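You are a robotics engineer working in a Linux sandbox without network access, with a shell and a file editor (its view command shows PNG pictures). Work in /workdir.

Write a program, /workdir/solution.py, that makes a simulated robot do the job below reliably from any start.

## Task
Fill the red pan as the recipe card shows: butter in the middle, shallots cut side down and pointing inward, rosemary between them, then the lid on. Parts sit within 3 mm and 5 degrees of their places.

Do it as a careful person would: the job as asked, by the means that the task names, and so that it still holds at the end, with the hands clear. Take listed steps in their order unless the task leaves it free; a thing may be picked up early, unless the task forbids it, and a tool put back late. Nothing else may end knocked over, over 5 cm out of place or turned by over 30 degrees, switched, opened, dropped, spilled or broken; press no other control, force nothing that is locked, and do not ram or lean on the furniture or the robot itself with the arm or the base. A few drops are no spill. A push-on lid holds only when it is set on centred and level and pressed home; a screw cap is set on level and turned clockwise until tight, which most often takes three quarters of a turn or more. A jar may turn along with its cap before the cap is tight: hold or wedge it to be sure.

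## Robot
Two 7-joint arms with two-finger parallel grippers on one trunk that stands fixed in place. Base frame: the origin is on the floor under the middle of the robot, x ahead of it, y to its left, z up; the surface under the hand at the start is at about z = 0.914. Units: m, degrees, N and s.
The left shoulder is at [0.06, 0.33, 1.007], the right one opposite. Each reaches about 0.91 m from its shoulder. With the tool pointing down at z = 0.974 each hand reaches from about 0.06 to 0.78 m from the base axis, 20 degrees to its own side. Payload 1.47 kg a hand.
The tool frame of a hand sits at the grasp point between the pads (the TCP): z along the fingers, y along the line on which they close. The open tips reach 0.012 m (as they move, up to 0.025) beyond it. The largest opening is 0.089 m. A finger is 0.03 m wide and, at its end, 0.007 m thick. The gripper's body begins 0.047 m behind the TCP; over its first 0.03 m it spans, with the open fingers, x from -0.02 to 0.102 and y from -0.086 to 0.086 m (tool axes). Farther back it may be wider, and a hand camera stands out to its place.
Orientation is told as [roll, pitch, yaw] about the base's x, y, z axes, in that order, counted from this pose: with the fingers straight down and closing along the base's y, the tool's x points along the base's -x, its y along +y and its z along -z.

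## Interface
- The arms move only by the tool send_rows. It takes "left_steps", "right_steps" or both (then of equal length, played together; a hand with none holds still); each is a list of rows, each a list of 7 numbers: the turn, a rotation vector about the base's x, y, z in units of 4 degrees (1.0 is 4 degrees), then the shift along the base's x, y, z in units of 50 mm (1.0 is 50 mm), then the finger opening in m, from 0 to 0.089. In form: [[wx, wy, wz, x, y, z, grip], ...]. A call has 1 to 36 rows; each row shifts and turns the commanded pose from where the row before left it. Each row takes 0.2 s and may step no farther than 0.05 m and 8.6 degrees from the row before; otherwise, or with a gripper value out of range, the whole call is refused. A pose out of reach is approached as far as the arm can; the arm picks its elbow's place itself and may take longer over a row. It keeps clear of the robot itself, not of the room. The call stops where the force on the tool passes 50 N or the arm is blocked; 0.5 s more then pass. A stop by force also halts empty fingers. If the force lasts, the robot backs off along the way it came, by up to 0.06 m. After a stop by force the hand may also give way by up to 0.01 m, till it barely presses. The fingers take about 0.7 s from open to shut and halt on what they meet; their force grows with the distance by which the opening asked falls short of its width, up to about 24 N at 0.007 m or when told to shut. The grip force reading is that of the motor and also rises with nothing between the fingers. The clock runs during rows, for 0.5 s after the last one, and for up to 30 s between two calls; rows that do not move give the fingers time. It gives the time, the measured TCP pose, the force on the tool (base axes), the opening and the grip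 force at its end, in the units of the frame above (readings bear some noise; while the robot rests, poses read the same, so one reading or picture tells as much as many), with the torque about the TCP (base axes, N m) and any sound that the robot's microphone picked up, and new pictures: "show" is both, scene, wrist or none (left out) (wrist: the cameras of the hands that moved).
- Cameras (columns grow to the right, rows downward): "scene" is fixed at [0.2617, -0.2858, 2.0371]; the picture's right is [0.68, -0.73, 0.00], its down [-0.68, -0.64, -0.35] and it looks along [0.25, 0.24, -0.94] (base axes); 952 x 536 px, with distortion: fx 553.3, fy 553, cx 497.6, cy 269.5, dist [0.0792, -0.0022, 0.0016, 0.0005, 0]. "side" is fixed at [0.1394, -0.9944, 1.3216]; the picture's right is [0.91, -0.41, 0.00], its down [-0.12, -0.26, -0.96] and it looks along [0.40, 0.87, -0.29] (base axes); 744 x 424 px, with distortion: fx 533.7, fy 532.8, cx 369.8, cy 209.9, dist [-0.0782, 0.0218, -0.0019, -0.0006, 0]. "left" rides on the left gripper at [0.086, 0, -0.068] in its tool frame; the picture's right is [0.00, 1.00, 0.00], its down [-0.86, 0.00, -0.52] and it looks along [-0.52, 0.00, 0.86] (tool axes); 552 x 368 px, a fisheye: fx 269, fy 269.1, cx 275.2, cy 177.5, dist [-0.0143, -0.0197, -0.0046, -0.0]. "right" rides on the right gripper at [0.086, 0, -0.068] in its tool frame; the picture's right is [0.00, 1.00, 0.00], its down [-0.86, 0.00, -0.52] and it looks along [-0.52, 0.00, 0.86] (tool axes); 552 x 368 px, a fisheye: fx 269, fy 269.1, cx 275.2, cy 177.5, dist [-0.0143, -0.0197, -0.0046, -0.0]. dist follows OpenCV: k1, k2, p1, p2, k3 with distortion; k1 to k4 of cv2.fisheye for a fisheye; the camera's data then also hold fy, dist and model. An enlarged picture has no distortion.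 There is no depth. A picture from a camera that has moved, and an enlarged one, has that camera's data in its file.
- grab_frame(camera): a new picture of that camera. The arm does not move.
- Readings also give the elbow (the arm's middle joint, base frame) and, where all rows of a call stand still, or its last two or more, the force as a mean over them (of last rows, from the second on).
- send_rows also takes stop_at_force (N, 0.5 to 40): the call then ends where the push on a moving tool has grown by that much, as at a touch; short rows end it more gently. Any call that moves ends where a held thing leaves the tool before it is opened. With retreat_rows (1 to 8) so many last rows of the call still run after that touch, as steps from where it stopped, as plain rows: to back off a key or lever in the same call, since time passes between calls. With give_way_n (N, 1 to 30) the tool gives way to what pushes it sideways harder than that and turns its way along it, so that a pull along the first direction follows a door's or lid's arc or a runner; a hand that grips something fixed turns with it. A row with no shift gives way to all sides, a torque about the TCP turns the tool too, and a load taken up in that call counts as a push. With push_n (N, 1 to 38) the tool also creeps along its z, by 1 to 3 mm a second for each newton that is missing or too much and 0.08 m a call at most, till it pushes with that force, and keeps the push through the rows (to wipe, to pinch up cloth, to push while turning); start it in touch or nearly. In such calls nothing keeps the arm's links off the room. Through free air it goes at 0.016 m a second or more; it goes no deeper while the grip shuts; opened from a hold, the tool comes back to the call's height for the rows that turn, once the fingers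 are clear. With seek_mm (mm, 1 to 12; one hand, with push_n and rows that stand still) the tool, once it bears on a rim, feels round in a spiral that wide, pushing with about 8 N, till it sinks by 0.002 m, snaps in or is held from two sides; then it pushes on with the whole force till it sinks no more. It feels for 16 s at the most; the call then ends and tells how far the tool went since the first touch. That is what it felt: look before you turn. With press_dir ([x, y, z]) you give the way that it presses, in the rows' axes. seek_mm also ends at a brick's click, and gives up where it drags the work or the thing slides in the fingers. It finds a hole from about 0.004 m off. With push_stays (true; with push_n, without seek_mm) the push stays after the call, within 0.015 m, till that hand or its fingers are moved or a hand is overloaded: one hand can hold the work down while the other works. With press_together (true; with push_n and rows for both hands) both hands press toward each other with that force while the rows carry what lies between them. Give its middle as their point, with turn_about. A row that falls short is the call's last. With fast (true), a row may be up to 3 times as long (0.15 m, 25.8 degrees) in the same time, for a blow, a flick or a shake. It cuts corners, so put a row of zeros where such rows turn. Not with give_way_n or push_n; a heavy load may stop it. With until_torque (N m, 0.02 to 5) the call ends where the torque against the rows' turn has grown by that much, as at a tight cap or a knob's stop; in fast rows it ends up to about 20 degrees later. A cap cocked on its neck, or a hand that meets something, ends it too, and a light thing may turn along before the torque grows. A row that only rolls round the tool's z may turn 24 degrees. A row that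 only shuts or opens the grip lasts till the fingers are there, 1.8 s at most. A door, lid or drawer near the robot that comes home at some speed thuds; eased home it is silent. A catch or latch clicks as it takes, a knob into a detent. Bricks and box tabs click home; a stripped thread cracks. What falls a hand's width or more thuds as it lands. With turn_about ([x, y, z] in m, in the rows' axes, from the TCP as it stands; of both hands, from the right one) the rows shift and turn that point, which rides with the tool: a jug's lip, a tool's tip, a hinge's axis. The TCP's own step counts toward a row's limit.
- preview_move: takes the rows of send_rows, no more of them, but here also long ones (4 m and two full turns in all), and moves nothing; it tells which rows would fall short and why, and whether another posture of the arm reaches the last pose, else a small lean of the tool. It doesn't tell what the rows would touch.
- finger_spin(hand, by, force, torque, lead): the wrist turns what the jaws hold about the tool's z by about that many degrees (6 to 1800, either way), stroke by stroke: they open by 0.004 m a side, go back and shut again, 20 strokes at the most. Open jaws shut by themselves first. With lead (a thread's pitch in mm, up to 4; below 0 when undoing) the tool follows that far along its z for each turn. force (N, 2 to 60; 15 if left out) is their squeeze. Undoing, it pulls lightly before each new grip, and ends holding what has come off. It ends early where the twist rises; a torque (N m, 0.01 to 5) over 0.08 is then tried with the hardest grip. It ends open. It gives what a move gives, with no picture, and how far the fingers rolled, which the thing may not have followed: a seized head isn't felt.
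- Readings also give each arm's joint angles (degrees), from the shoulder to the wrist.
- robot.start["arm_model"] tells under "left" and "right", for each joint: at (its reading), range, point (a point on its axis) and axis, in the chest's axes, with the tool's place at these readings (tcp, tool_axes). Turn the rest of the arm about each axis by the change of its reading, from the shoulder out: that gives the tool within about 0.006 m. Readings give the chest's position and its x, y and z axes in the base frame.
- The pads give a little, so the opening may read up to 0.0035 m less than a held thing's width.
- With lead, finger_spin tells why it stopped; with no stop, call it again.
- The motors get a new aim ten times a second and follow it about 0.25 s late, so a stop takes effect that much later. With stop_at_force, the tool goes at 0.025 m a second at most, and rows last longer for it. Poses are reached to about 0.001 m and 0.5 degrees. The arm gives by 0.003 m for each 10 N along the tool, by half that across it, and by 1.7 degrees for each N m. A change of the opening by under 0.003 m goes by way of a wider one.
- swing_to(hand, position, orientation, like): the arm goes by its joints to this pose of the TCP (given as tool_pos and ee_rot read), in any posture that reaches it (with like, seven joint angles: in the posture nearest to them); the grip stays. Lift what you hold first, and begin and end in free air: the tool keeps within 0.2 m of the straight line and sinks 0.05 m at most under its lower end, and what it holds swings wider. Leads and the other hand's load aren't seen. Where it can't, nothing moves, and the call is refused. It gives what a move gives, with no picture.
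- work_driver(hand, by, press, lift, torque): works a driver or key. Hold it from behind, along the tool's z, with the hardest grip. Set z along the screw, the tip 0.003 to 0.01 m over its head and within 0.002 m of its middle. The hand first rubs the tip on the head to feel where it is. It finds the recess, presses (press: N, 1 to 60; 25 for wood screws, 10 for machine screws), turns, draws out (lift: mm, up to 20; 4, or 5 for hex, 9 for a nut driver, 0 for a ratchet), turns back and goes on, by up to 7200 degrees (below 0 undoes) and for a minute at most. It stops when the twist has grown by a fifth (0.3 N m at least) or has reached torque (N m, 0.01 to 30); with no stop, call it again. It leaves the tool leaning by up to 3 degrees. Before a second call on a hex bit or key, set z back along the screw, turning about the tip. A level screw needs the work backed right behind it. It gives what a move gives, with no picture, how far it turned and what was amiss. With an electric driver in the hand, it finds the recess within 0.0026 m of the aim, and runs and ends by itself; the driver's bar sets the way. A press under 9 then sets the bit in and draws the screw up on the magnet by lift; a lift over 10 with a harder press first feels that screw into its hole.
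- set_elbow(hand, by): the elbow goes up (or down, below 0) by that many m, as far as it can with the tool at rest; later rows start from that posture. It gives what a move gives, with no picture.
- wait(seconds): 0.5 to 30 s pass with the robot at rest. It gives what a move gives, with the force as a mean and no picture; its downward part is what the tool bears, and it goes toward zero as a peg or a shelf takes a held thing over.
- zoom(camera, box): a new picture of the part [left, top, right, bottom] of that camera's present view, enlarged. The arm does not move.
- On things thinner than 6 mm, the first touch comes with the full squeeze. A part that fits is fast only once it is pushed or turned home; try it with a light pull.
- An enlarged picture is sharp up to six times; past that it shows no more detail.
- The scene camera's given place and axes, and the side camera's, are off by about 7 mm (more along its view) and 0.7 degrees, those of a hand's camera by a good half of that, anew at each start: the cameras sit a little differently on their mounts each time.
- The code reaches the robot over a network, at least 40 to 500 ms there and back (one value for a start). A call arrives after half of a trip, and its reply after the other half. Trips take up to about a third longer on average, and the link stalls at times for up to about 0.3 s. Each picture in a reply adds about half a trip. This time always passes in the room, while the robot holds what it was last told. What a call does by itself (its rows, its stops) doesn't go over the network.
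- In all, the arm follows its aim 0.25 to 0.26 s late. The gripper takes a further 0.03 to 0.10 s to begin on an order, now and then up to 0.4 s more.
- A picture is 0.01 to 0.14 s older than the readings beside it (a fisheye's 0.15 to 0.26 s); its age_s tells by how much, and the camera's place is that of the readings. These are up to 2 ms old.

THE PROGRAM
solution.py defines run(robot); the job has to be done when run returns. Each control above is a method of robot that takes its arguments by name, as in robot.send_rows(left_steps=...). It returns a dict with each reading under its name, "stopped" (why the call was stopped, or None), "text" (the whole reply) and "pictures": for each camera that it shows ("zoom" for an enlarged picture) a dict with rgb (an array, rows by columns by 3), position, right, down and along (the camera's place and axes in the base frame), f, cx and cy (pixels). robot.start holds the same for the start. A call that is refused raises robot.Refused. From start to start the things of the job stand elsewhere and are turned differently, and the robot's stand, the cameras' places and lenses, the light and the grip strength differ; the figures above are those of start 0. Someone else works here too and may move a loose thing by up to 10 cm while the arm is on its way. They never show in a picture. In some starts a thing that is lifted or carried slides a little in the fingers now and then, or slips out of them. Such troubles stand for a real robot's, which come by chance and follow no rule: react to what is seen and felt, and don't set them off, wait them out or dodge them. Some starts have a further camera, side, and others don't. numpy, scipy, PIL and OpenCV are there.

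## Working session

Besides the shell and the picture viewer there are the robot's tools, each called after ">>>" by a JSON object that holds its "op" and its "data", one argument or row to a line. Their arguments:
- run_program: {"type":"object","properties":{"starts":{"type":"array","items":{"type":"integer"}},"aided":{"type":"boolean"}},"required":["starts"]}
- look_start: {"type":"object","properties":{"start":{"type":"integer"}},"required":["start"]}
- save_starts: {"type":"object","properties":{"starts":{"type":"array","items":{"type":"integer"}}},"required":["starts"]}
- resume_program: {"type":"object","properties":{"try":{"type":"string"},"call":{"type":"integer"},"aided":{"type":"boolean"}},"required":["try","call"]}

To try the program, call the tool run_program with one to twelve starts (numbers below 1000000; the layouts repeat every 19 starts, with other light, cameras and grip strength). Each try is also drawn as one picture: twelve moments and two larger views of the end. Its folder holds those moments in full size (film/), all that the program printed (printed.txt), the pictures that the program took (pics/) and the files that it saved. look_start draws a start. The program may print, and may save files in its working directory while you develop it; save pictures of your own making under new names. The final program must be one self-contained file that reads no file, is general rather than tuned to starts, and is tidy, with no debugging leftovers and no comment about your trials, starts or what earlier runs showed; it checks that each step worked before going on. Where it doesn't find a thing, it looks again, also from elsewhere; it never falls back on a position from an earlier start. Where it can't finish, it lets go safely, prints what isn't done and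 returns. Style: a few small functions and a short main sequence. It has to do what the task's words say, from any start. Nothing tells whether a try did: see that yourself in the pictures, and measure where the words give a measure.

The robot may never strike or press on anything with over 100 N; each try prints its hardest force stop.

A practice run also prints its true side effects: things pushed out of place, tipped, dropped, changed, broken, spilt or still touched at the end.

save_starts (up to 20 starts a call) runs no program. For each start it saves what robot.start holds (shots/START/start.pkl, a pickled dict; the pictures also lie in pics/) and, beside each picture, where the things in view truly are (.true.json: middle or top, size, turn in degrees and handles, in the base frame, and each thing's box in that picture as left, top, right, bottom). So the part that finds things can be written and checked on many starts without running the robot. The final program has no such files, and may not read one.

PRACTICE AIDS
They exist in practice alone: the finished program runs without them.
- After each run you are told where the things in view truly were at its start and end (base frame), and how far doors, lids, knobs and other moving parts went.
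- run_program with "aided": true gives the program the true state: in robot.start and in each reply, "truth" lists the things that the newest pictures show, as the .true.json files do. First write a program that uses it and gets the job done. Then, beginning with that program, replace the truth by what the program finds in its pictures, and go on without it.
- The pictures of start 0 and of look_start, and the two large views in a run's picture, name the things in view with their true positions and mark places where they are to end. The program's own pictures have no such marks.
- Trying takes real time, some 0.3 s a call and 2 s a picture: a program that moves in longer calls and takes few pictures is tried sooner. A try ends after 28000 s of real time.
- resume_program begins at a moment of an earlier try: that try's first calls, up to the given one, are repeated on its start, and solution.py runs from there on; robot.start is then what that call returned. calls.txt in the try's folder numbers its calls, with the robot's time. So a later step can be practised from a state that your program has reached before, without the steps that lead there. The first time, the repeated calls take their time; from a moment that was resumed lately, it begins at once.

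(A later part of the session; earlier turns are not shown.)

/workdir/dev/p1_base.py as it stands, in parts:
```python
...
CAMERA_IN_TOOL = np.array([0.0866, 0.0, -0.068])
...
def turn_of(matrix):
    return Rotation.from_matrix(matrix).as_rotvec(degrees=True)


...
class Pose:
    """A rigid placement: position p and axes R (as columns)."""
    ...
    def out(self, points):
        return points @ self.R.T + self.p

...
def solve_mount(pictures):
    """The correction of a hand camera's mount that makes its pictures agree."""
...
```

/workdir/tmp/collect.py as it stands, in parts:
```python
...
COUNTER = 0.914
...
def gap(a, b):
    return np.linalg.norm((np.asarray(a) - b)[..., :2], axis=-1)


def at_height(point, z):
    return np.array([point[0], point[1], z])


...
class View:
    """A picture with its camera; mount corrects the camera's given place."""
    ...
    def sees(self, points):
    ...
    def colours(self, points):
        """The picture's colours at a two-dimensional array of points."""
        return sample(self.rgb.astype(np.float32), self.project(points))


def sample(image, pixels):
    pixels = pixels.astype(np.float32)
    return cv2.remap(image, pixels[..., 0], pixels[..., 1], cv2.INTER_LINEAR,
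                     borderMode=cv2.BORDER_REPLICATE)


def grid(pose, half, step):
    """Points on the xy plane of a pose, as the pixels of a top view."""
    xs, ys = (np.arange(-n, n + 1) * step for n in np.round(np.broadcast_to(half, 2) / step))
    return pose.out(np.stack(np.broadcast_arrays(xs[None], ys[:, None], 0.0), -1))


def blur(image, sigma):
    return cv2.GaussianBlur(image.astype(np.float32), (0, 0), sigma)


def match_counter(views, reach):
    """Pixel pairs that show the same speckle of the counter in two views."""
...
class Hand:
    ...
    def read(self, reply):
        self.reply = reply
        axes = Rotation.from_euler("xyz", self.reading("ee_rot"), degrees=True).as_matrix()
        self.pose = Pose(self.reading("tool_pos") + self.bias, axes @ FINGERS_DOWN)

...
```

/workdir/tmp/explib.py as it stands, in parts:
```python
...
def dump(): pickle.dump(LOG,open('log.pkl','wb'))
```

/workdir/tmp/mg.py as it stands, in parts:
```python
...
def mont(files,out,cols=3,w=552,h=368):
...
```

```bash
cd /workdir && cat dev/p2_hand.py && cat tmp/collect.py | tail -120 && cat tmp/lay.py tmp/mg.py
```

```text
# -------------------------------------------------------------------- arms

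def tip_length(opening):
    """How far the fingertips reach beyond the TCP at this opening."""
    return np.sqrt(0.055 ** 2 - (opening / 2 - 0.009) ** 2) - 0.0295


class Hand:
    """One arm with its gripper and camera."""

    def __init__(self, robot, name):
        self.robot, self.name = robot, name
        self.side = 1 if name == "left" else -1
        self.shoulder = np.add(robot.start["chest position"], robot.start["arm_model"][name]["point"][1])
        self.mount, self.bias, self.opening = Pose([0, 0, 0]), np.zeros(3), WIDE_OPEN
        self.read(robot.start)

    def read(self, reply):
        self.reply = reply
        axes = Rotation.from_euler("xyz", self.reading("ee_rot"), degrees=True).as_matrix()
        self.pose = Pose(self.reading("tool_pos") + self.bias, axes @ FINGERS_DOWN)

    def reading(self, key):
        return np.array(self.reply[f"{self.name}_{key}"])

    def compose(self, p, twist, lean):
        """The tool at p, twisted from 'camera away from the shoulder', then leaned."""
        yaw = bearing(p - self.shoulder) + 180 + twist
        return Pose(p, turn(lean) @ turn(yaw * UP) @ FINGERS_DOWN)

    def decompose(self, pose):
        axis = np.cross(-UP, pose.R[:, 2])
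        lean = axis / (np.linalg.norm(axis) + 1e-12) * (180 - pose.tilt)
        twist = wrap(bearing(turn(-lean) @ pose.R[:, 0]) - bearing(pose.p - self.shoulder))
        return pose.p, twist, lean

    def spare_reach(self, p, along):
        """How far the elbow is from straight with the TCP at p and the fingers along this way."""
        back = self.shoulder - (p - 0.2467 * along)
        height = (back * along).sum(-1)
        across = np.sqrt((back ** 2).sum(-1) - height ** 2) - 0.076
        return 0.638 - np.hypot(height, across)

    def within_reach(self, pose):
        """The pose, drawn toward the shoulder as far as need be."""
        inward = -heading(bearing(pose.p - self.shoulder))
        while self.spare_reach(pose.p, pose.R[:, 2]) < 0 and gap(pose.p, self.shoulder) > 0.2:
            pose = pose.moved(0.004 * inward)
        return pose

    def rows_through(self, poses, step):
        p, twist, lean = self.decompose(self.pose)
        joint = self.side * self.reading("joint angles")[6]
        here, last, rows = np.r_[p, joint + wrap(twist - joint), lean], self.pose, []
        for pose in poses:
            there = np.hstack(self.decompose(pose))
            change = there - here
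            swing = abs(change[3] + wrap(bearing(there[:3] - self.shoulder) - bearing(here[:3] - self.shoulder)))
            count = max(np.linalg.norm(change[:3]) / step, np.hypot(swing, np.linalg.norm(change[4:])) / 7.5)
            while True:
                path = [self.compose(s[:3], s[3], s[4:]) for s in np.linspace(here, there, int(count) + 2)[1:]]
                steps = np.array([np.r_[turn_of(b.R @ a.R.T) / 4, (b.p - a.p) / 0.05, self.opening]
                                  for a, b in zip([last] + path, path)])
                if np.linalg.norm(steps[:, :3], axis=1).max() < 2.1:
                    break
                count += 1
            here, last, rows = there, pose, rows + steps.tolist()
        return rows

    def send(self, rows, **options):
        for first in range(0, len(rows), 36):
            self.read(self.robot.send_rows(**{f"{self.name}_steps": rows[first:first + 36]}, **options))
            if self.reply["stopped"]:
                return self.reply["stopped"]

    def still(self, count):
        return [[0.0] * 6 + [float(self.opening)]] * count

    def move(self, *poses, step=0.04, rest=0):
        """Go through the poses, then stand still for so many rows."""
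        stopped = self.send(self.rows_through(poses, step) + self.still(rest))
        if stopped:
            raise Trouble(stopped)
        if np.linalg.norm(self.pose.p - poses[-1].p) > 0.01:
            raise Trouble(f"the {self.name} hand fell short of its pose")

    def grip(self, opening, rest=2):
        self.opening = opening
        self.send(self.still(1 + rest))

    def view(self):
        """A whole picture of the hand's camera."""
        return View(self.robot.grab_frame(camera=self.name)["pictures"][self.name], self.mount)

    def close_up(self, point, radius):
        """An enlarged picture of what lies within the radius of a point."""
        picture = self.robot.start["pictures"][self.name]
        start = Hand(self.robot, self.name).pose
        view = View(picture, self.mount)
        there = start.out(self.pose.into(point))
        half = view.focal[0] * radius / np.linalg.norm(there - view.pose.p)
        middle = np.clip(view.project(there), half, np.array(view.rgb.shape[1::-1]) - half)
        box = [int(round(v)) for v in np.r_[middle - half, middle + half]]
        return View(self.robot.zoom(camera=self.name, box=box)["pictures"]["zoom"], self.mount)

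    def viewpoint(self, point, in_tool, twist=0):
        """The most upright pose in reach that has the point at this place in the tool's frame."""
        axis = np.cross(heading(bearing(point - self.shoulder)), UP)
        for lean in range(0, 46, 5):
            axes = self.compose(point, twist, lean * axis).R
            pose = Pose(point - axes @ in_tool, axes)
            if self.spare_reach(pose.p, axes[:, 2]) > 0:
                break
        return self.within_reach(pose)

    def park(self):
        self.move(self.compose(self.shoulder + [0.27, 0.13 * self.side, 0.17], -self.side * 60, 0 * UP))
        """How far the elbow is from straight with the TCP at p and the fingers along this way."""
        back = self.shoulder - (p - 0.2467 * along)
        height = (back * along).sum(-1)
        across = np.sqrt((back ** 2).sum(-1) - height ** 2) - 0.076
        return 0.638 - np.hypot(height, across)

    def within_reach(self, pose):
        """The pose, drawn toward the shoulder as far as need be."""
        inward = -heading(bearing(pose.p - self.shoulder))
        while self.spare_reach(pose.p, pose.R[:, 2]) < 0 and gap(pose.p, self.shoulder) > 0.2:
            pose = pose.moved(0.004 * inward)
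        return pose

    def rows_through(self, poses, step):
        p, twist, lean = self.decompose(self.pose)
        joint = self.side * self.reading("joint angles")[6]
        here, last, rows = np.r_[p, joint + wrap(twist - joint), lean], self.pose, []
        for pose in poses:
            there = np.hstack(self.decompose(pose))
            change = there - here
            swing = abs(change[3] + wrap(bearing(there[:3] - self.shoulder) - bearing(here[:3] - self.shoulder)))
            count = max(np.linalg.norm(change[:3]) / step, np.hypot(swing, np.linalg.norm(change[4:])) / 7.5)
            while True:
                path = [self.compose(s[:3], s[3], s[4:]) for s in np.linspace(here, there, int(count) + 2)[1:]]
                steps = np.array([np.r_[turn_of(b.R @ a.R.T) / 4, (b.p - a.p) / 0.05, self.opening]
                                  for a, b in zip([last] + path, path)])
                if np.linalg.norm(steps[:, :3], axis=1).max() < 2.1:
                    break
                count += 1
            here, last, rows = there, pose, rows + steps.tolist()
        return rows

    def send(self, rows, **options):
        for first in range(0, len(rows), 36):
            self.read(self.robot.send_rows(**{f"{self.name}_steps": rows[first:first + 36]}, **options))
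            if self.reply["stopped"]:
                return self.reply["stopped"]

    def still(self, count):
        return [[0.0] * 6 + [float(self.opening)]] * count

    def move(self, *poses, step=0.04, rest=0):
        """Go through the poses, then stand still for so many rows."""
        stopped = self.send(self.rows_through(poses, step) + self.still(rest))
        if stopped:
            raise Trouble(stopped)
        if np.linalg.norm(self.pose.p - poses[-1].p) > 0.01:
            raise Trouble(f"the {self.name} hand fell short of its pose")

    def grip(self, opening, rest=2):
        self.opening = opening
        self.send(self.still(1 + rest))

    def view(self):
        """A whole picture of the hand's camera."""
        return View(self.robot.grab_frame(camera=self.name)["pictures"][self.name], self.mount)

    def close_up(self, point, radius):
        """An enlarged picture of what lies within the radius of a point."""
        picture = self.robot.start["pictures"][self.name]
        start = Hand(self.robot, self.name).pose
        view = View(picture, self.mount)
        there = start.out(self.pose.into(point))
        half = view.focal[0] * radius / np.linalg.norm(there - view.pose.p)
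        middle = np.clip(view.project(there), half, np.array(view.rgb.shape[1::-1]) - half)
        box = [int(round(v)) for v in np.r_[middle - half, middle + half]]
        return View(self.robot.zoom(camera=self.name, box=box)["pictures"]["zoom"], self.mount)

    def viewpoint(self, point, in_tool, twist=0):
        """The most upright pose in reach that has the point at this place in the tool's frame."""
        axis = np.cross(heading(bearing(point - self.shoulder)), UP)
        for lean in range(0, 46, 5):
            axes = self.compose(point, twist, lean * axis).R
            pose = Pose(point - axes @ in_tool, axes)
            if self.spare_reach(pose.p, axes[:, 2]) > 0:
                break
        return self.within_reach(pose)

    def park(self):
        self.move(self.compose(self.shoulder + [0.27, 0.13 * self.side, 0.17], -self.side * 60, 0 * UP))

import pickle
LOG=[]
def keep(tag,h,v,**k): LOG.append(dict(tag=tag,hand=h.name if h else None,pic=v.picture,tool=(h.pose.p,h.pose.R) if h else None,**k))
def run(robot):
    L,R=Hand(robot,'left'),Hand(robot,'right')
    L.park();R.park()
    r=robot.grab_frame(camera='scene');keep('scene',None,View(r['pictures']['scene']))
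    th={(t['name'],tuple(t['centre'])):t for t in r['truth']+robot.start['truth']}
    T=list(th.values())
    get=lambda n:[t for t in T if n in t['name']]
    t=get('enamel')[0];pan=np.array(t['centre'])-.0725*heading(t['yaw']);board=np.array(get('board')[0]['centre']);lid=np.array(get('lid')[0]['centre'])
    try:
      for h,c in ((L,board),(R,pan)):
        pics=[]
        for tw,z,o in zip(-h.side*np.array([135,45,0,-45,-135]),(1.16,1.11,1.16,1.11,1.16),((0,.06),(0,-.06),(-.1,0),(0,.06),(0,-.06))):
            p=h.within_reach(h.compose(at_height(c,z)+[o[0],o[1],0],tw,0*UP));h.move(p,rest=5);v=h.view();keep('cal',h,v);pics.append(v.picture)
            pass
        h.mount=solve_mount(pics);print(h.name,np.round(h.mount.p*1000,2),np.round(turn_of(h.mount.R),2))
        if h is L:
            for t in get('shallot')+get('rosem')+get('butter'):
                c=np.array(t['centre'])
                for y in(-.05,.05):
                    h.move(h.viewpoint(c,np.array([.03,y,.10])),rest=5);v=h.close_up(c,.06);keep('part',h,v,t=t,truth=h.reply['truth'])
                0 and print('part',c,np.round((View(v.picture).pose.p-h.pose.out(CAMERA_IN_TOOL))*1000,1),np.round(180-h.pose.tilt),h.reading('joint angles'))
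        else:
            c=at_height(lid,.96)
            for y in(-.05,.05):
                h.move(h.viewpoint(c,np.array([.03,y,.10])),rest=5);keep('knob',h,h.close_up(c,.045));keep('lid',h,h.view())
                print('lid',np.round(180-h.pose.tilt),h.reading('joint angles'))
        spot,z=(pan,.919) if h is R else (board+heading(get('board')[0]['yaw'])*.09+heading(get('board')[0]['yaw']-90)*.03,.926)
        top=h.within_reach(h.compose(at_height(spot,1.03),0,0*UP))
        if h is R or min(gap(top.p,t['centre']) for t in get('shallot')+get('rosem')+get('butter'))>.06:
            h.opening=.03;h.move(top,Pose(at_height(top.p,z+.035),top.R))
            s=h.send(h.rows_through([Pose(at_height(top.p,z+.018),top.R)],.001),stop_at_force=2);h.grip(.03,4)
            print(h.name,'touch',np.round(h.pose.p,4),'dz',round((h.pose.p[2]-tip_length(.03)-z)*1000,1),h.reading('ft_force'),np.round((View(h.view().picture).pose.p-h.pose.out(CAMERA_IN_TOOL))*1000,1))
            h.move(h.within_reach(top.moved(.05*UP)));h.opening=WIDE_OPEN
        h.park();print(h.reading('joint angles'),h.reading('elbow'));h.read(robot.set_elbow(hand=h.name,by=.2));print(h.reading('joint angles'),h.reading('elbow'),h.reply['stopped'],h.reply['time_s'])
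    finally:
        pickle.dump(dict(log=LOG,truth=T),open('log.pkl','wb'))
import json,pickle,numpy as np,cv2
def things(s):
    th={}
    for c in ['scene','side','left','right']:
        for t in json.load(open(f'/workdir/shots/{s}/pics/000_{c}.true.json'))['things']:
            th[(t['name'],tuple(t['centre']))]=t
    return list(th.values())
if __name__=='__main__':
  outs=[]
  for s in range(19):
    T=things(s);b=[t for t in T if 'board' in t['name']][0]
    im=np.full((380,380,3),255,np.uint8);S=800
    c=np.array(b['centre'][:2])
    def px(p): p=np.atleast_2d(p)-c; return np.c_[190-p[:,1]*S,190-p[:,0]*S]
    def poly(t,pts,col,th=1):
        a=np.radians(t['yaw']);R=np.array([[np.cos(a),-np.sin(a)],[np.sin(a),np.cos(a)]])
        cv2.polylines(im,[np.int32(px(np.array(pts)@R.T+t['centre'][:2])*16)],True,col,th,cv2.LINE_AA,4)
    def box(a,b,x=0,y=0): return [[x+a,y+b],[x-a,y+b],[x-a,y-b],[x+a,y-b]]
    poly(b,box(.115,.14),(0,120,200),2)
    for t in T:
        n=t['name']
        if 'shallot' in n:
            h=[(-.027,0),(-.025,.008),(-.018,.0145),(-.008,.017),(.003,.0155),(.015,.009),(.027,0)]
            poly(t,h+[(x,-y) for x,y in h[::-1]],(150,0,150),2)
            for sg in(1,-1): poly(t,box(.015,.0035,-.007,sg*.0265),(120,120,120))
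        elif 'rosem' in n:
            poly(t,box(.036,.008),(0,150,0),2)
            for sg in(1,-1): poly(t,box(.015,.0035,0,sg*.0175),(120,120,120))
        elif 'butter' in n: poly(t,box(.014,.014),(0,200,200),2)
        elif 'enamel' in n: poly(t,[(-.0725+.12*np.cos(a),.12*np.sin(a)) for a in np.linspace(0,6.28,50)],(0,0,200));continue
        else: continue
        if t['tilt']: cv2.putText(im,str(t['tilt']),tuple(np.int32(px(t['centre'][:2])[0]+[-8,4])),0,.4,(0,0,0),1)
    for sh,col in(((.06,.33),(255,0,0)),((.06,-.33),(0,0,255))): cv2.circle(im,tuple(np.int32(px(np.array(sh))[0])),int(.69*S),col)
    cv2.putText(im,str(s),(5,20),0,.7,(0,0,0),2);cv2.rectangle(im,(0,0),(379,379),(0,0,0))
    outs.append(im)
  outs.append(outs[0]*0)
  cv2.imwrite('tmp/lay.png',np.vstack([np.hstack(outs[i:i+5]) for i in range(0,20,5)]))
import sys,cv2,numpy as np,os
def mont(files,out,cols=3,w=552,h=368):
    ims=[]
    for f in files:
        im=cv2.imread(f) if isinstance(f,str) else f
        s=min(w/im.shape[1],h/im.shape[0]); im=cv2.resize(im,None,fx=s,fy=s,interpolation=cv2.INTER_AREA)
        o=np.zeros((h,w,3),np.uint8);o[:im.shape[0],:im.shape[1]]=im[:h,:w]
        if isinstance(f,str): cv2.putText(o,os.path.basename(f),(3,15),0,.5,(0,255,255),1)
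        ims.append(o)
    while len(ims)%cols: ims.append(ims[0]*0)
    cv2.imwrite(out,np.vstack([np.hstack(ims[i:i+cols]) for i in range(0,len(ims),cols)]))
if __name__=='__main__': mont(sys.argv[3:],sys.argv[1],int(sys.argv[2]))
```

```bash
cd /workdir && mkdir -p tmp && cat > tmp/ld.py <<'E'
import sys,pickle,numpy as np,cv2,os
exec(open('/workdir/dev/p1_base.py').read())
sys.path.insert(0,'/workdir/tmp')
from mg import mont
S=[1,2,4,8,9,12,14,16,26,30]
def load(s,run='008'):
    return pickle.load(open(f'/workdir/runs/{run}_start{s}/log.pkl','rb'))
def mounts(s):
    f=f'/workdir/tmp/mount{s}.pkl'
    if not os.path.exists(f):
        d=load(s);m={}
        for h in('left','right'):
            M=solve_mount([e['pic'] for e in d['log'] if e['tag']=='cal' and e['hand']==h]);m[h]=(M.p,M.R)
        pickle.dump(m,open(f,'wb'))
    return {h:Pose(*v) for h,v in pickle.load(open(f,'rb')).items()}
E
cat > tmp/a1.py <<'E'
exec(open('/workdir/tmp/ld.py').read())
import time
for s in S:
    t=time.time();m=mounts(s);d=load(s)
    for h in m:
        off=[(np.array(e['pic']['position'])-Pose(*e['tool']).out(CAMERA_IN_TOOL))*1000 for e in d['log'] if e['hand']==h]
        print(s,h,np.round(m[h].p*1000,1),np.round(turn_of(m[h].R),2),'off',np.round(np.mean(off,0),2),np.round(np.std(off,0),2))
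    print(time.time()-t)
d=load(1)
for t in d['truth']: print(t)
ims=[e['pic']['rgb'][...,::-1] for e in d['log'] if e['tag'] in('part','knob')]
mont(ims,'tmp/a.png',5,368,368)
E
python tmp/a1.py
```

```text
1 left [-1.   1.7 -1.6] [ 0.01 -0.28  0.3 ] off [ 0.32 -1.21 -0.91] [0.11 0.2  0.15]
1 right [1.6 2.6 1.5] [-0.37 -0.12  0.45] off [0.04 1.14 1.02] [0.14 0.08 0.13]
12.45777940750122
2 left [1.3 1.1 2. ] [-0.17 -0.34  0.73] off [-1.12 -0.73 -0.84] [0.14 0.19 0.17]
2 right [-2.  -1.9 11.7] [ 0.06 -0.31  0.15] off [1.02 0.3  1.02] [0.09 0.1  0.1 ]
11.966602802276611
4 left [ 3.6 -2.7 -2.8] [ 0.2   0.18 -0.17] off [ 1.19  0.02 -0.78] [0.17 0.15 0.14]
4 right [-2.1 -3.3  9.8] [-0.03  0.15  0.06] off [-0.97  0.43  1.03] [0.14 0.17 0.22]
12.755581378936768
8 left [2.8 4.6 2.9] [ 0.17 -0.06  0.15] off [ 0.44 -0.95 -0.74] [0.16 0.14 0.15]
8 right [ 4.9 -0.6  5. ] [ 0.2   0.15 -0.06] off [-0.09  0.97  0.85] [0.05 0.11 0.21]
15.536339282989502
9 left [ 0.9 -3.4 -6.9] [-0.27 -0.11 -0.08] off [-0.72  0.63 -0.66] [0.15 0.19 0.19]
9 right [-1.1 -0.9 -4.3] [-0.02  0.27  0.18] off [ 0.4  -0.79  0.68] [0.1  0.13 0.15]
17.46687340736389
12 left [-1.8  1.3  3.8] [ 0.28  0.15 -0.03] off [-0.14  1.2  -0.83] [0.15 0.16 0.19]
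12 right [3.3 2.1 3.8] [ 0.36 -0.09 -0.09] off [-0.23 -0.92  0.98] [0.14 0.17 0.07]
14.825771808624268
14 left [ 2.8 -2.2 -4.3] [ 0.35 -0.09  0.03] off [ 0.2  -1.06 -0.7 ] [0.15 0.14 0.14]
14 right [-2.   2.6  8.5] [0.39 0.   0.02] off [0.13 0.91 0.9 ] [0.17 0.11 0.15]
14.853217840194702
16 left [-3.4  4.8  0.3] [-0.27 -0.31  0.19] off [-0.6  -0.82 -0.76] [0.15 0.14 0.14]
16 right [-3.3  0.9  5.9] [ 0.57 -0.11  0.11] off [0.85 0.35 0.82] [0.21 0.14 0.05]
15.257217168807983
26 left [ 4.8 -5.  16.5] [-0.52 -0.2  -0.53] off [-0.42 -1.14 -0.84] [0.15 0.16 0.12]
26 right [-0.9 -4.7  6.3] [0.18 0.12 0.14] off [0.58 0.86 1.1 ] [0.12 0.2  0.15]
22.71058225631714
30 left [-0.3 -1.2  5.1] [-0.07  0.02 -0.29] off [ 0.55  0.8  -0.62] [0.15 0.2  0.17]
30 right [ 3.7 -3.8  0.4] [ 0.2  -0.28  0.56] off [-0.72 -0.46  0.79] [0.1  0.17 0.06]
13.434025526046753
{'name': 'red enamel pan', 'centre': [0.418, -0.334, 0.939], 'size': [0.385, 0.24, 0.05], 'yaw': -125.0, 'tilt': 0, 'foot_top_z': [0.914, 0.964]}
{'name': 'butter pat', 'centre': [0.379, 0.057, 0.934], 'size': [0.028, 0.028, 0.017], 'yaw': 104.0, 'tilt': 0, 'foot_top_z': [0.926, 0.943]}
{'name': 'shallot half', 'centre': [0.466, 0.022, 0.935], 'size': [0.054, 0.034, 0.019], 'yaw': 53.0, 'tilt': 0, 'foot_top_z': [0.926, 0.945]}
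{'name': 'shallot half', 'centre': [0.481, 0.18, 0.93], 'size': [0.054, 0.034, 0.019], 'yaw': 42.0, 'tilt': 22, 'foot_top_z': [0.91, 0.951]}
{'name': 'shallot half', 'centre': [0.627, 0.173, 0.93], 'size': [0.054, 0.034, 0.019], 'yaw': -48.0, 'tilt': 22, 'foot_top_z': [0.912, 0.948]}
{'name': 'shallot half', 'centre': [0.322, 0.152, 0.923], 'size': [0.054, 0.034, 0.019], 'yaw': 83.0, 'tilt': 0, 'foot_top_z': [0.914, 0.933]}
{'name': 'shallot half', 'centre': [0.385, 0.139, 0.935], 'size': [0.054, 0.034, 0.019], 'yaw': -137.0, 'tilt': 0, 'foot_top_z': [0.926, 0.945]}
{'name': 'rosemary sprig', 'centre': [0.648, 0.028, 0.925], 'size': [0.072, 0.016, 0.016], 'yaw': 16.0, 'tilt': 7, 'foot_top_z': [0.913, 0.937]}
{'name': 'rosemary sprig', 'centre': [0.32, 0.004, 0.922], 'size': [0.072, 0.016, 0.016], 'yaw': -100.0, 'tilt': 0, 'foot_top_z': [0.914, 0.93]}
{'name': 'glass pan lid', 'centre': [0.391, -0.59, 0.94], 'size': [0.242, 0.242, 0.052], 'yaw': -91.0, 'tilt': 0, 'foot_top_z': [0.914, 0.966]}
{'name': 'recipe card', 'centre': [0.708, -0.503, 1.047], 'size': [0.42, 0.193, 0.265], 'yaw': -88.0, 'tilt': 0, 'foot_top_z': [0.914, 1.179]}
{'name': 'bamboo board', 'centre': [0.475, 0.051, 0.92], 'size': [0.23, 0.28, 0.012], 'yaw': -92.0, 'tilt': 0, 'foot_top_z': [0.914, 0.926]}
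```

View /workdir/tmp/a.png

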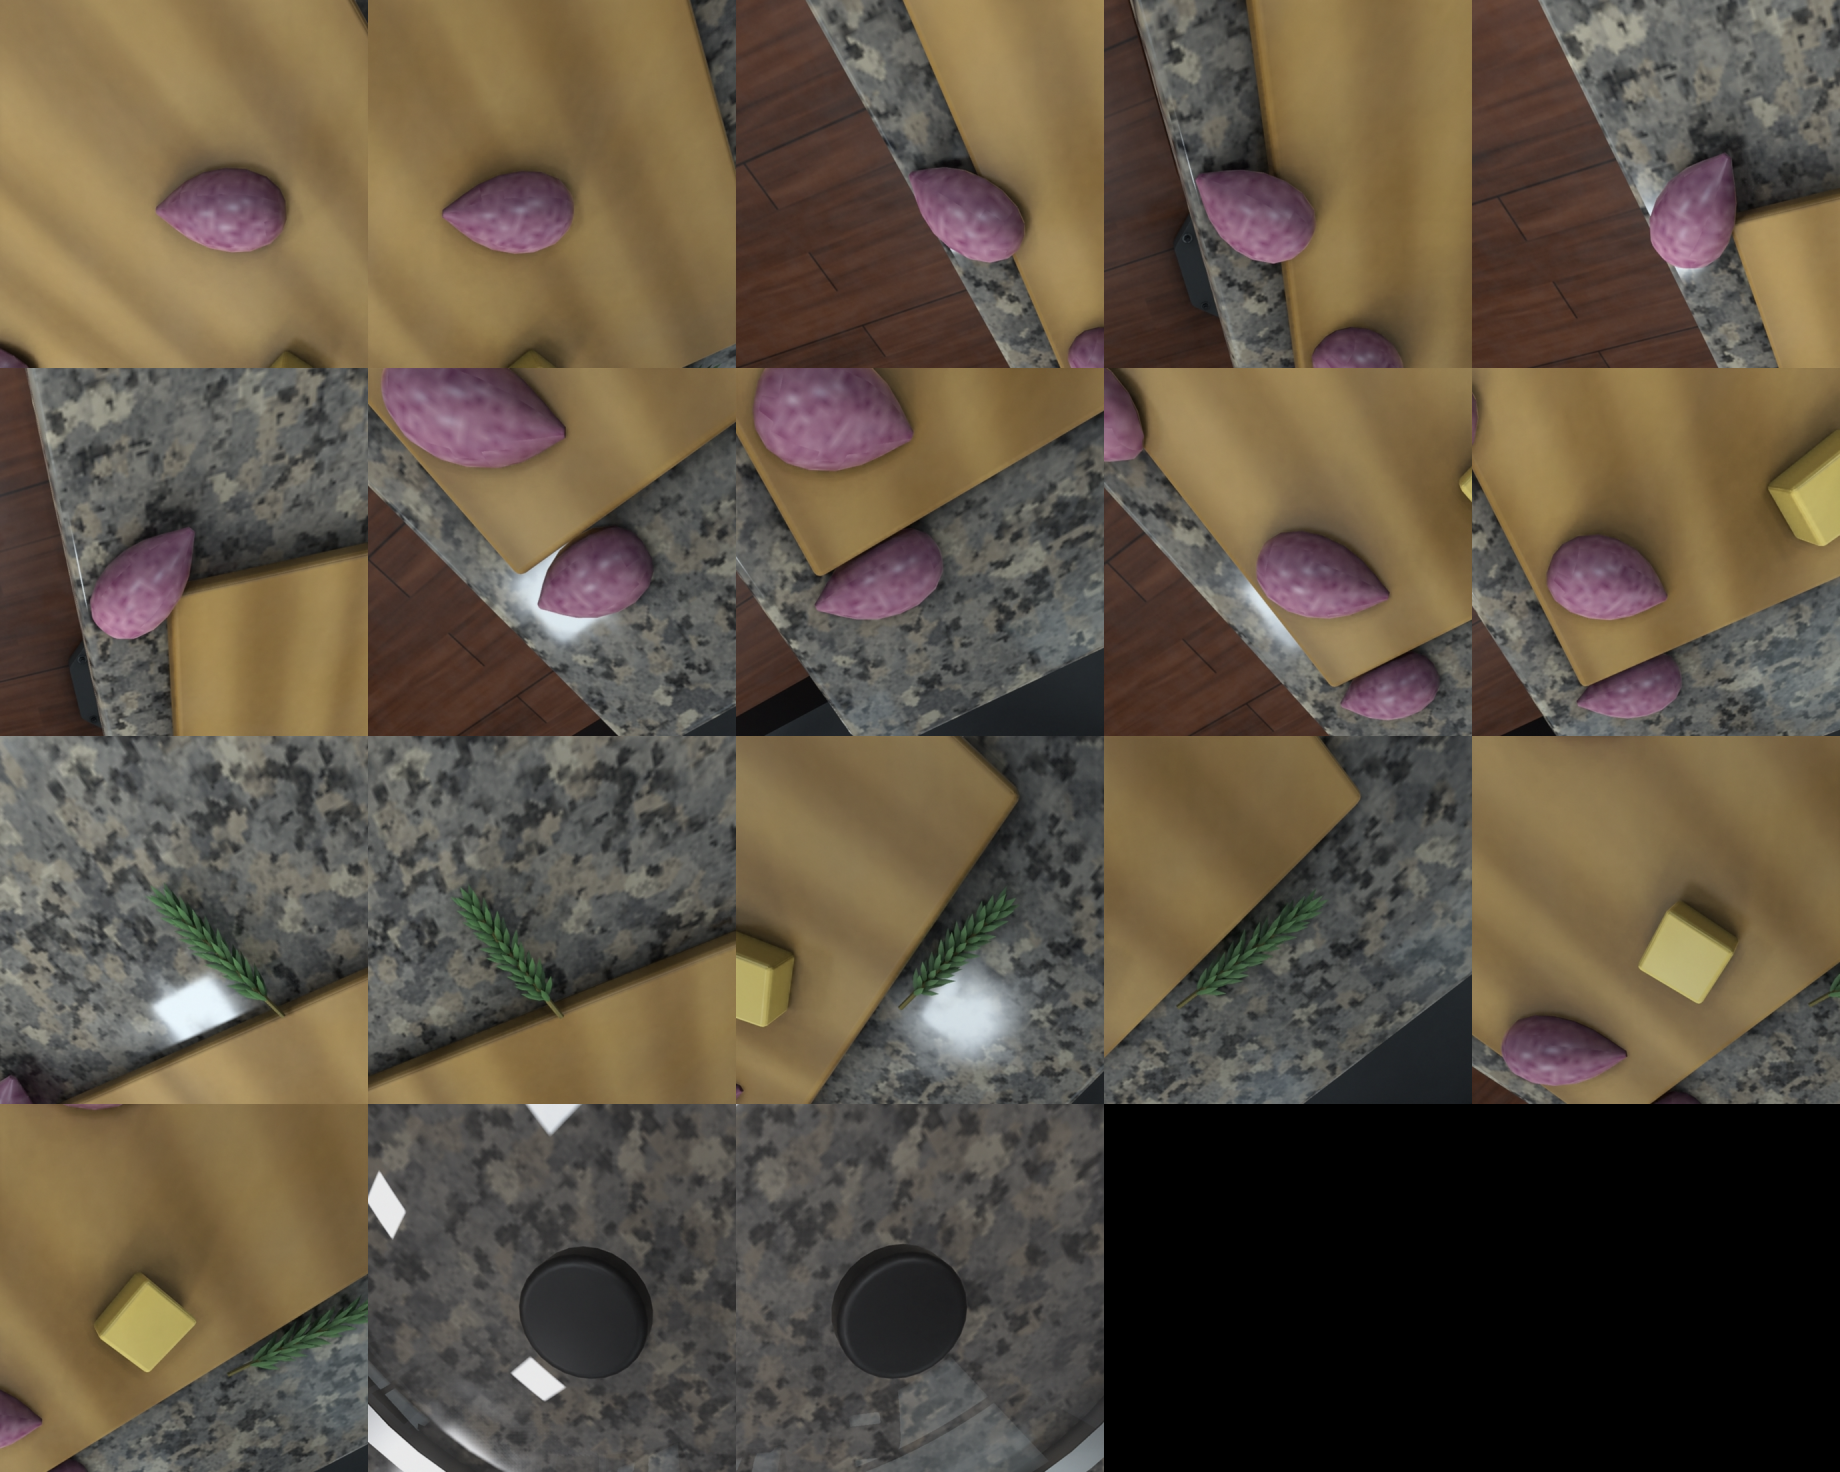

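```bash
cd /workdir && cat > tmp/a2.py <<'E'
exec(open('/workdir/tmp/ld.py').read())
outs=[]
for s in S:
    m=mounts(s);d=load(s)
    for h in ('left','right'):
        vs=[View(e['pic'],m[h]) for e in d['log'] if e['tag']=='cal' and e['hand']==h]
        ims=[v.rgb[...,::-1] for v in vs]
        if s in (4,26): outs+=ims
        mid=np.mean([v.pose.p for v in vs],0)
        pairs=match_counter(vs,4)
        cols=np.concatenate([sample(cv2.blur(vs[i].rgb,(7,7)).astype('f4'),a[None])[0] for i,a,j,b in pairs])
        g=np.median(cols,0)
        print(s,h,len(cols),g.round(),(g/g.mean()).round(3),end=' | ')
        for n in ('shallot','rosem','butter'):
            c=[]
            for e in d['log']:
                if e['hand']==h and e['tag']=='part' and n in e['t']['name']:
                    v=View(e['pic'],m[h]);P=grid(Pose(np.add(e['t']['centre'],[0,0,.005])),.003,.001);c.append(np.median(v.colours(P).reshape(-1,3),0))
            if c: c=np.median(c,0)/g;print(n,(c/c.mean()).round(2),c.mean().round(2),end=' ')
        b=[t for t in d['truth'] if 'board' in t['name']][0]
        if h=='left':
            c=np.median(vs[2].colours(grid(Pose(at_height(b['centre'],.926)),.08,.004)).reshape(-1,3),0)/g;print('board',(c/c.mean()).round(2),c.mean().round(2),end='')
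        print()
mont(outs,'tmp/a.png',4,480,320)
E
python tmp/a2.py
```

```text
1 left 1433 [85. 86. 82.] [1.006 1.02  0.974] | shallot [1.12 0.83 1.05] 1.51 rosem [0.89 1.22 0.89] 0.73 butter [1.18 1.1  0.72] 1.84 board [1.24 1.03 0.73] 1.48
1 right 1567 [79. 76. 72.] [1.048 1.001 0.951] | 
2 left 1250 [87. 85. 82.] [1.023 1.005 0.972] | shallot [1.12 0.82 1.06] 1.3 rosem [0.94 1.21 0.85] 0.45 butter [1.19 1.11 0.71] 1.81 board [1.23 1.01 0.75] 1.3
2 right 1065 [74. 73. 70.] [1.021 1.008 0.97 ] | 
4 left 1218 [102.  92.  84.] [1.104 0.993 0.903] | shallot [1.11 0.83 1.06] 1.23 rosem [0.9  1.21 0.89] 0.69 butter [1.17 1.11 0.72] 1.62 board [1.2  1.02 0.78] 1.36
4 right 1270 [89. 83. 79.] [1.062 0.995 0.943] | 
8 left 1191 [80. 78. 75.] [1.032 1.003 0.965] | shallot [1.11 0.82 1.06] 1.72 rosem [0.89 1.22 0.89] 0.94 butter [1.18 1.11 0.71] 2.03 board [1.24 1.03 0.73] 1.55
8 right 1179 [78. 75. 73.] [1.029 0.996 0.974] | 
9 left 1397 [93. 88. 82.] [1.06  1.009 0.931] | shallot [1.1  0.83 1.07] 1.31 rosem [0.86 1.23 0.91] 0.71 butter [1.18 1.12 0.7 ] 1.73 board [1.21 1.04 0.75] 1.23
9 right 1330 [113. 104.  99.] [1.074 0.99  0.936] | 
12 left 1324 [104.  98.  94.] [1.058 0.994 0.948] | shallot [1.12 0.83 1.06] 1.28 rosem [0.9 1.2 0.9] 0.6 butter [1.17 1.1  0.72] 1.79 board [1.23 1.03 0.74] 1.22
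12 right 1228 [87. 78. 73.] [1.094 0.983 0.923] | 
14 left 1283 [87. 84. 81.] [1.036 1.002 0.961] | shallot [1.12 0.81 1.07] 1.45 rosem [0.92 1.22 0.86] 0.55 butter [1.19 1.11 0.69] 1.75 board [1.26 1.03 0.7 ] 1.2
14 right 1200 [76. 73. 72.] [1.037 0.989 0.974] | 
16 left 1396 [94. 86. 77.] [1.096 1.006 0.898] | shallot [1.1  0.81 1.09] 1.45 rosem [0.88 1.21 0.91] 0.63 butter [1.16 1.11 0.73] 1.8 board [1.22 1.04 0.74] 1.18
16 right 1133 [59. 55. 52.] [1.064 0.999 0.937] | 
26 left 1252 [122. 103.  81.] [1.193 1.011 0.796] | shallot [0.91 0.78 1.31] 1.36 rosem [0.73 1.12 1.14] 0.71 butter [1.  1.1 0.9] 1.63 board [1.02 1.03 0.95] 1.33
26 right 2201 [100. 100. 103.] [0.992 0.989 1.019] | 
30 left 1095 [89. 86. 83.] [1.033 1.    0.966] | shallot [1.12 0.82 1.06] 1.37 rosem [0.88 1.23 0.89] 0.67 butter [1.2  1.12 0.67] 1.66 board [1.23 1.03 0.75] 1.25
30 right 1233 [94. 89. 86.] [1.047 0.995 0.958] | 
```

View /workdir/tmp/a.png

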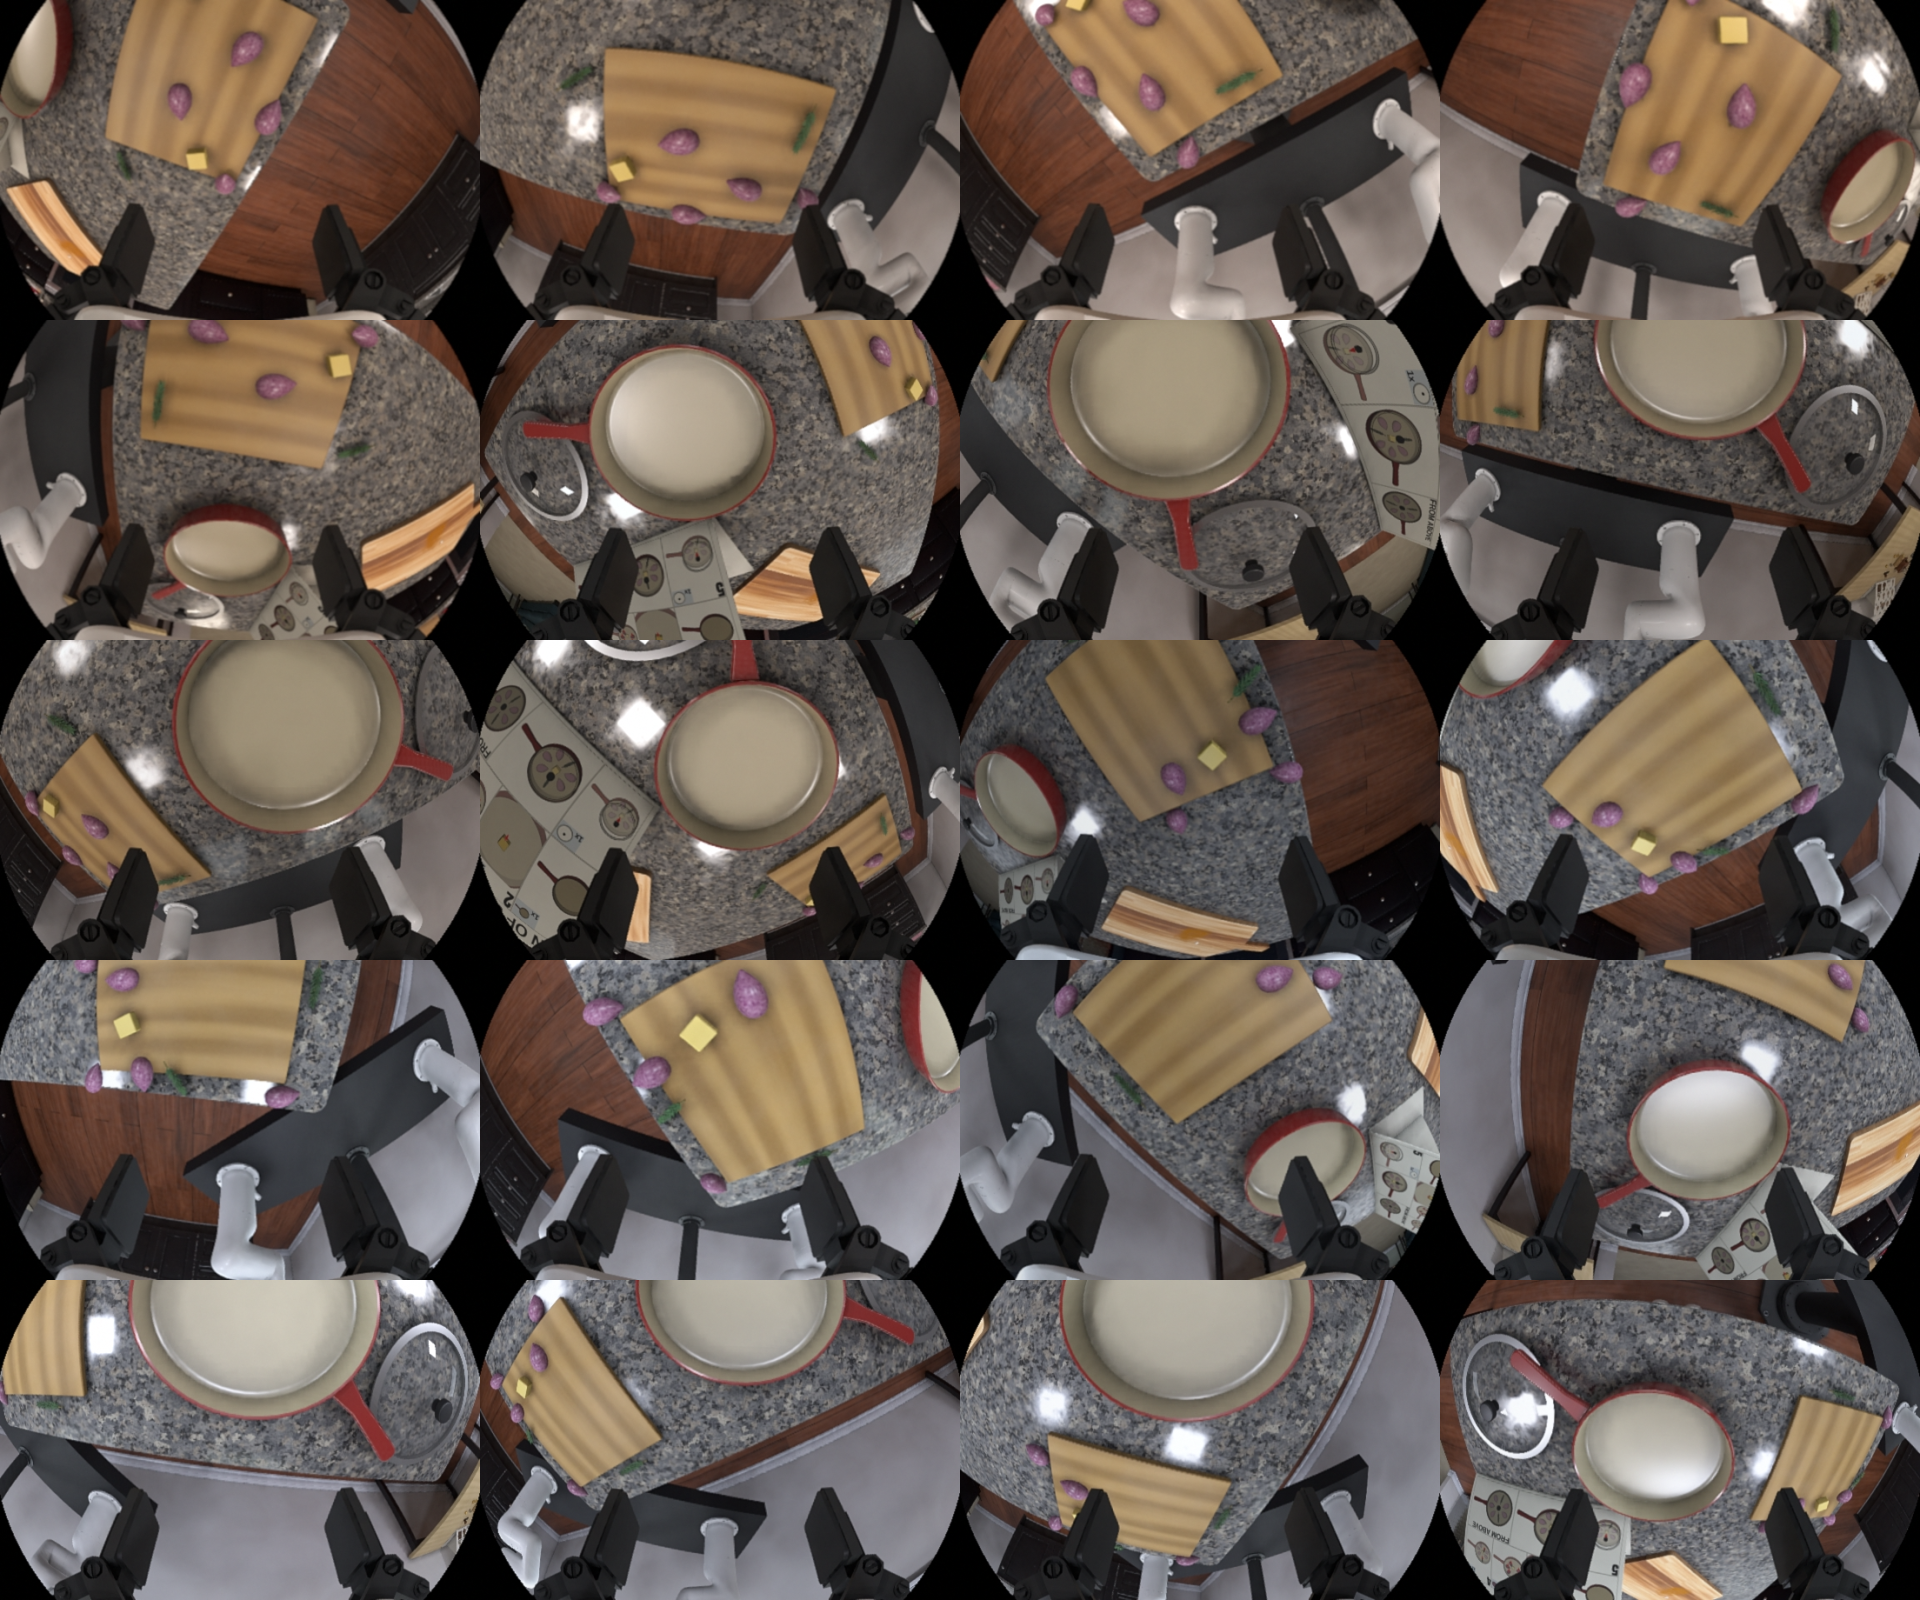

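```bash
cd /workdir && cat > tmp/a3.py <<'E'
exec(open('/workdir/tmp/ld.py').read())
outs=[]
for s,h in ((26,'left'),(26,'right'),(16,'right'),(2,'right')):
    d=load(s)
    vs=[View(e['pic']) for e in d['log'] if e['tag']=='cal' and e['hand']==h]
    middle = np.mean([view.pose.p for view in vs], 0)
    points = grid(Pose(at_height(middle, COUNTER)), 0.36, 0.001)
    for view in vs[1:3]:
        c=view.colours(points);grey=c.mean(-1)
        usable = view.sees(points) & (gap(points, view.pose.p) < 1.2 * (view.pose.p[2] - COUNTER))
        band=(blur(grey,1)-blur(grey,5))/(blur(grey,8)+1)
        tex=np.sqrt(np.maximum(cv2.cornerMinEigenVal(band,21),0))
        cb=blur(c,6);sat=np.ptp(cb,axis=-1)/(cb.mean(-1)+1)
        print(np.percentile(tex[usable],[10,30,50,70,90]))
        outs+=[np.uint8(c[...,::-1]*usable[...,None]),cv2.applyColorMap(np.uint8(np.clip(tex*usable*8000,0,255)),cv2.COLORMAP_JET)]
mont(outs,'tmp/a.png',4,400,400)
E
python tmp/a3.py
```

```text
[0.00255664 0.00410115 0.01848964 0.04394165 0.06486976]
[0.00307814 0.0052625  0.01119838 0.02880443 0.05504807]
[0.00192877 0.00576452 0.02788185 0.04861494 0.06964107]
[0.00211358 0.00435476 0.01548637 0.04328075 0.06894857]
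[0.00227259 0.00759904 0.02400419 0.04166196 0.06519112]
[0.00275637 0.00769816 0.02207003 0.04279412 0.06618259]
[0.00185751 0.0071498  0.02564284 0.04235771 0.0620876 ]
[0.00279415 0.01087914 0.02515983 0.04339723 0.06668716]
```

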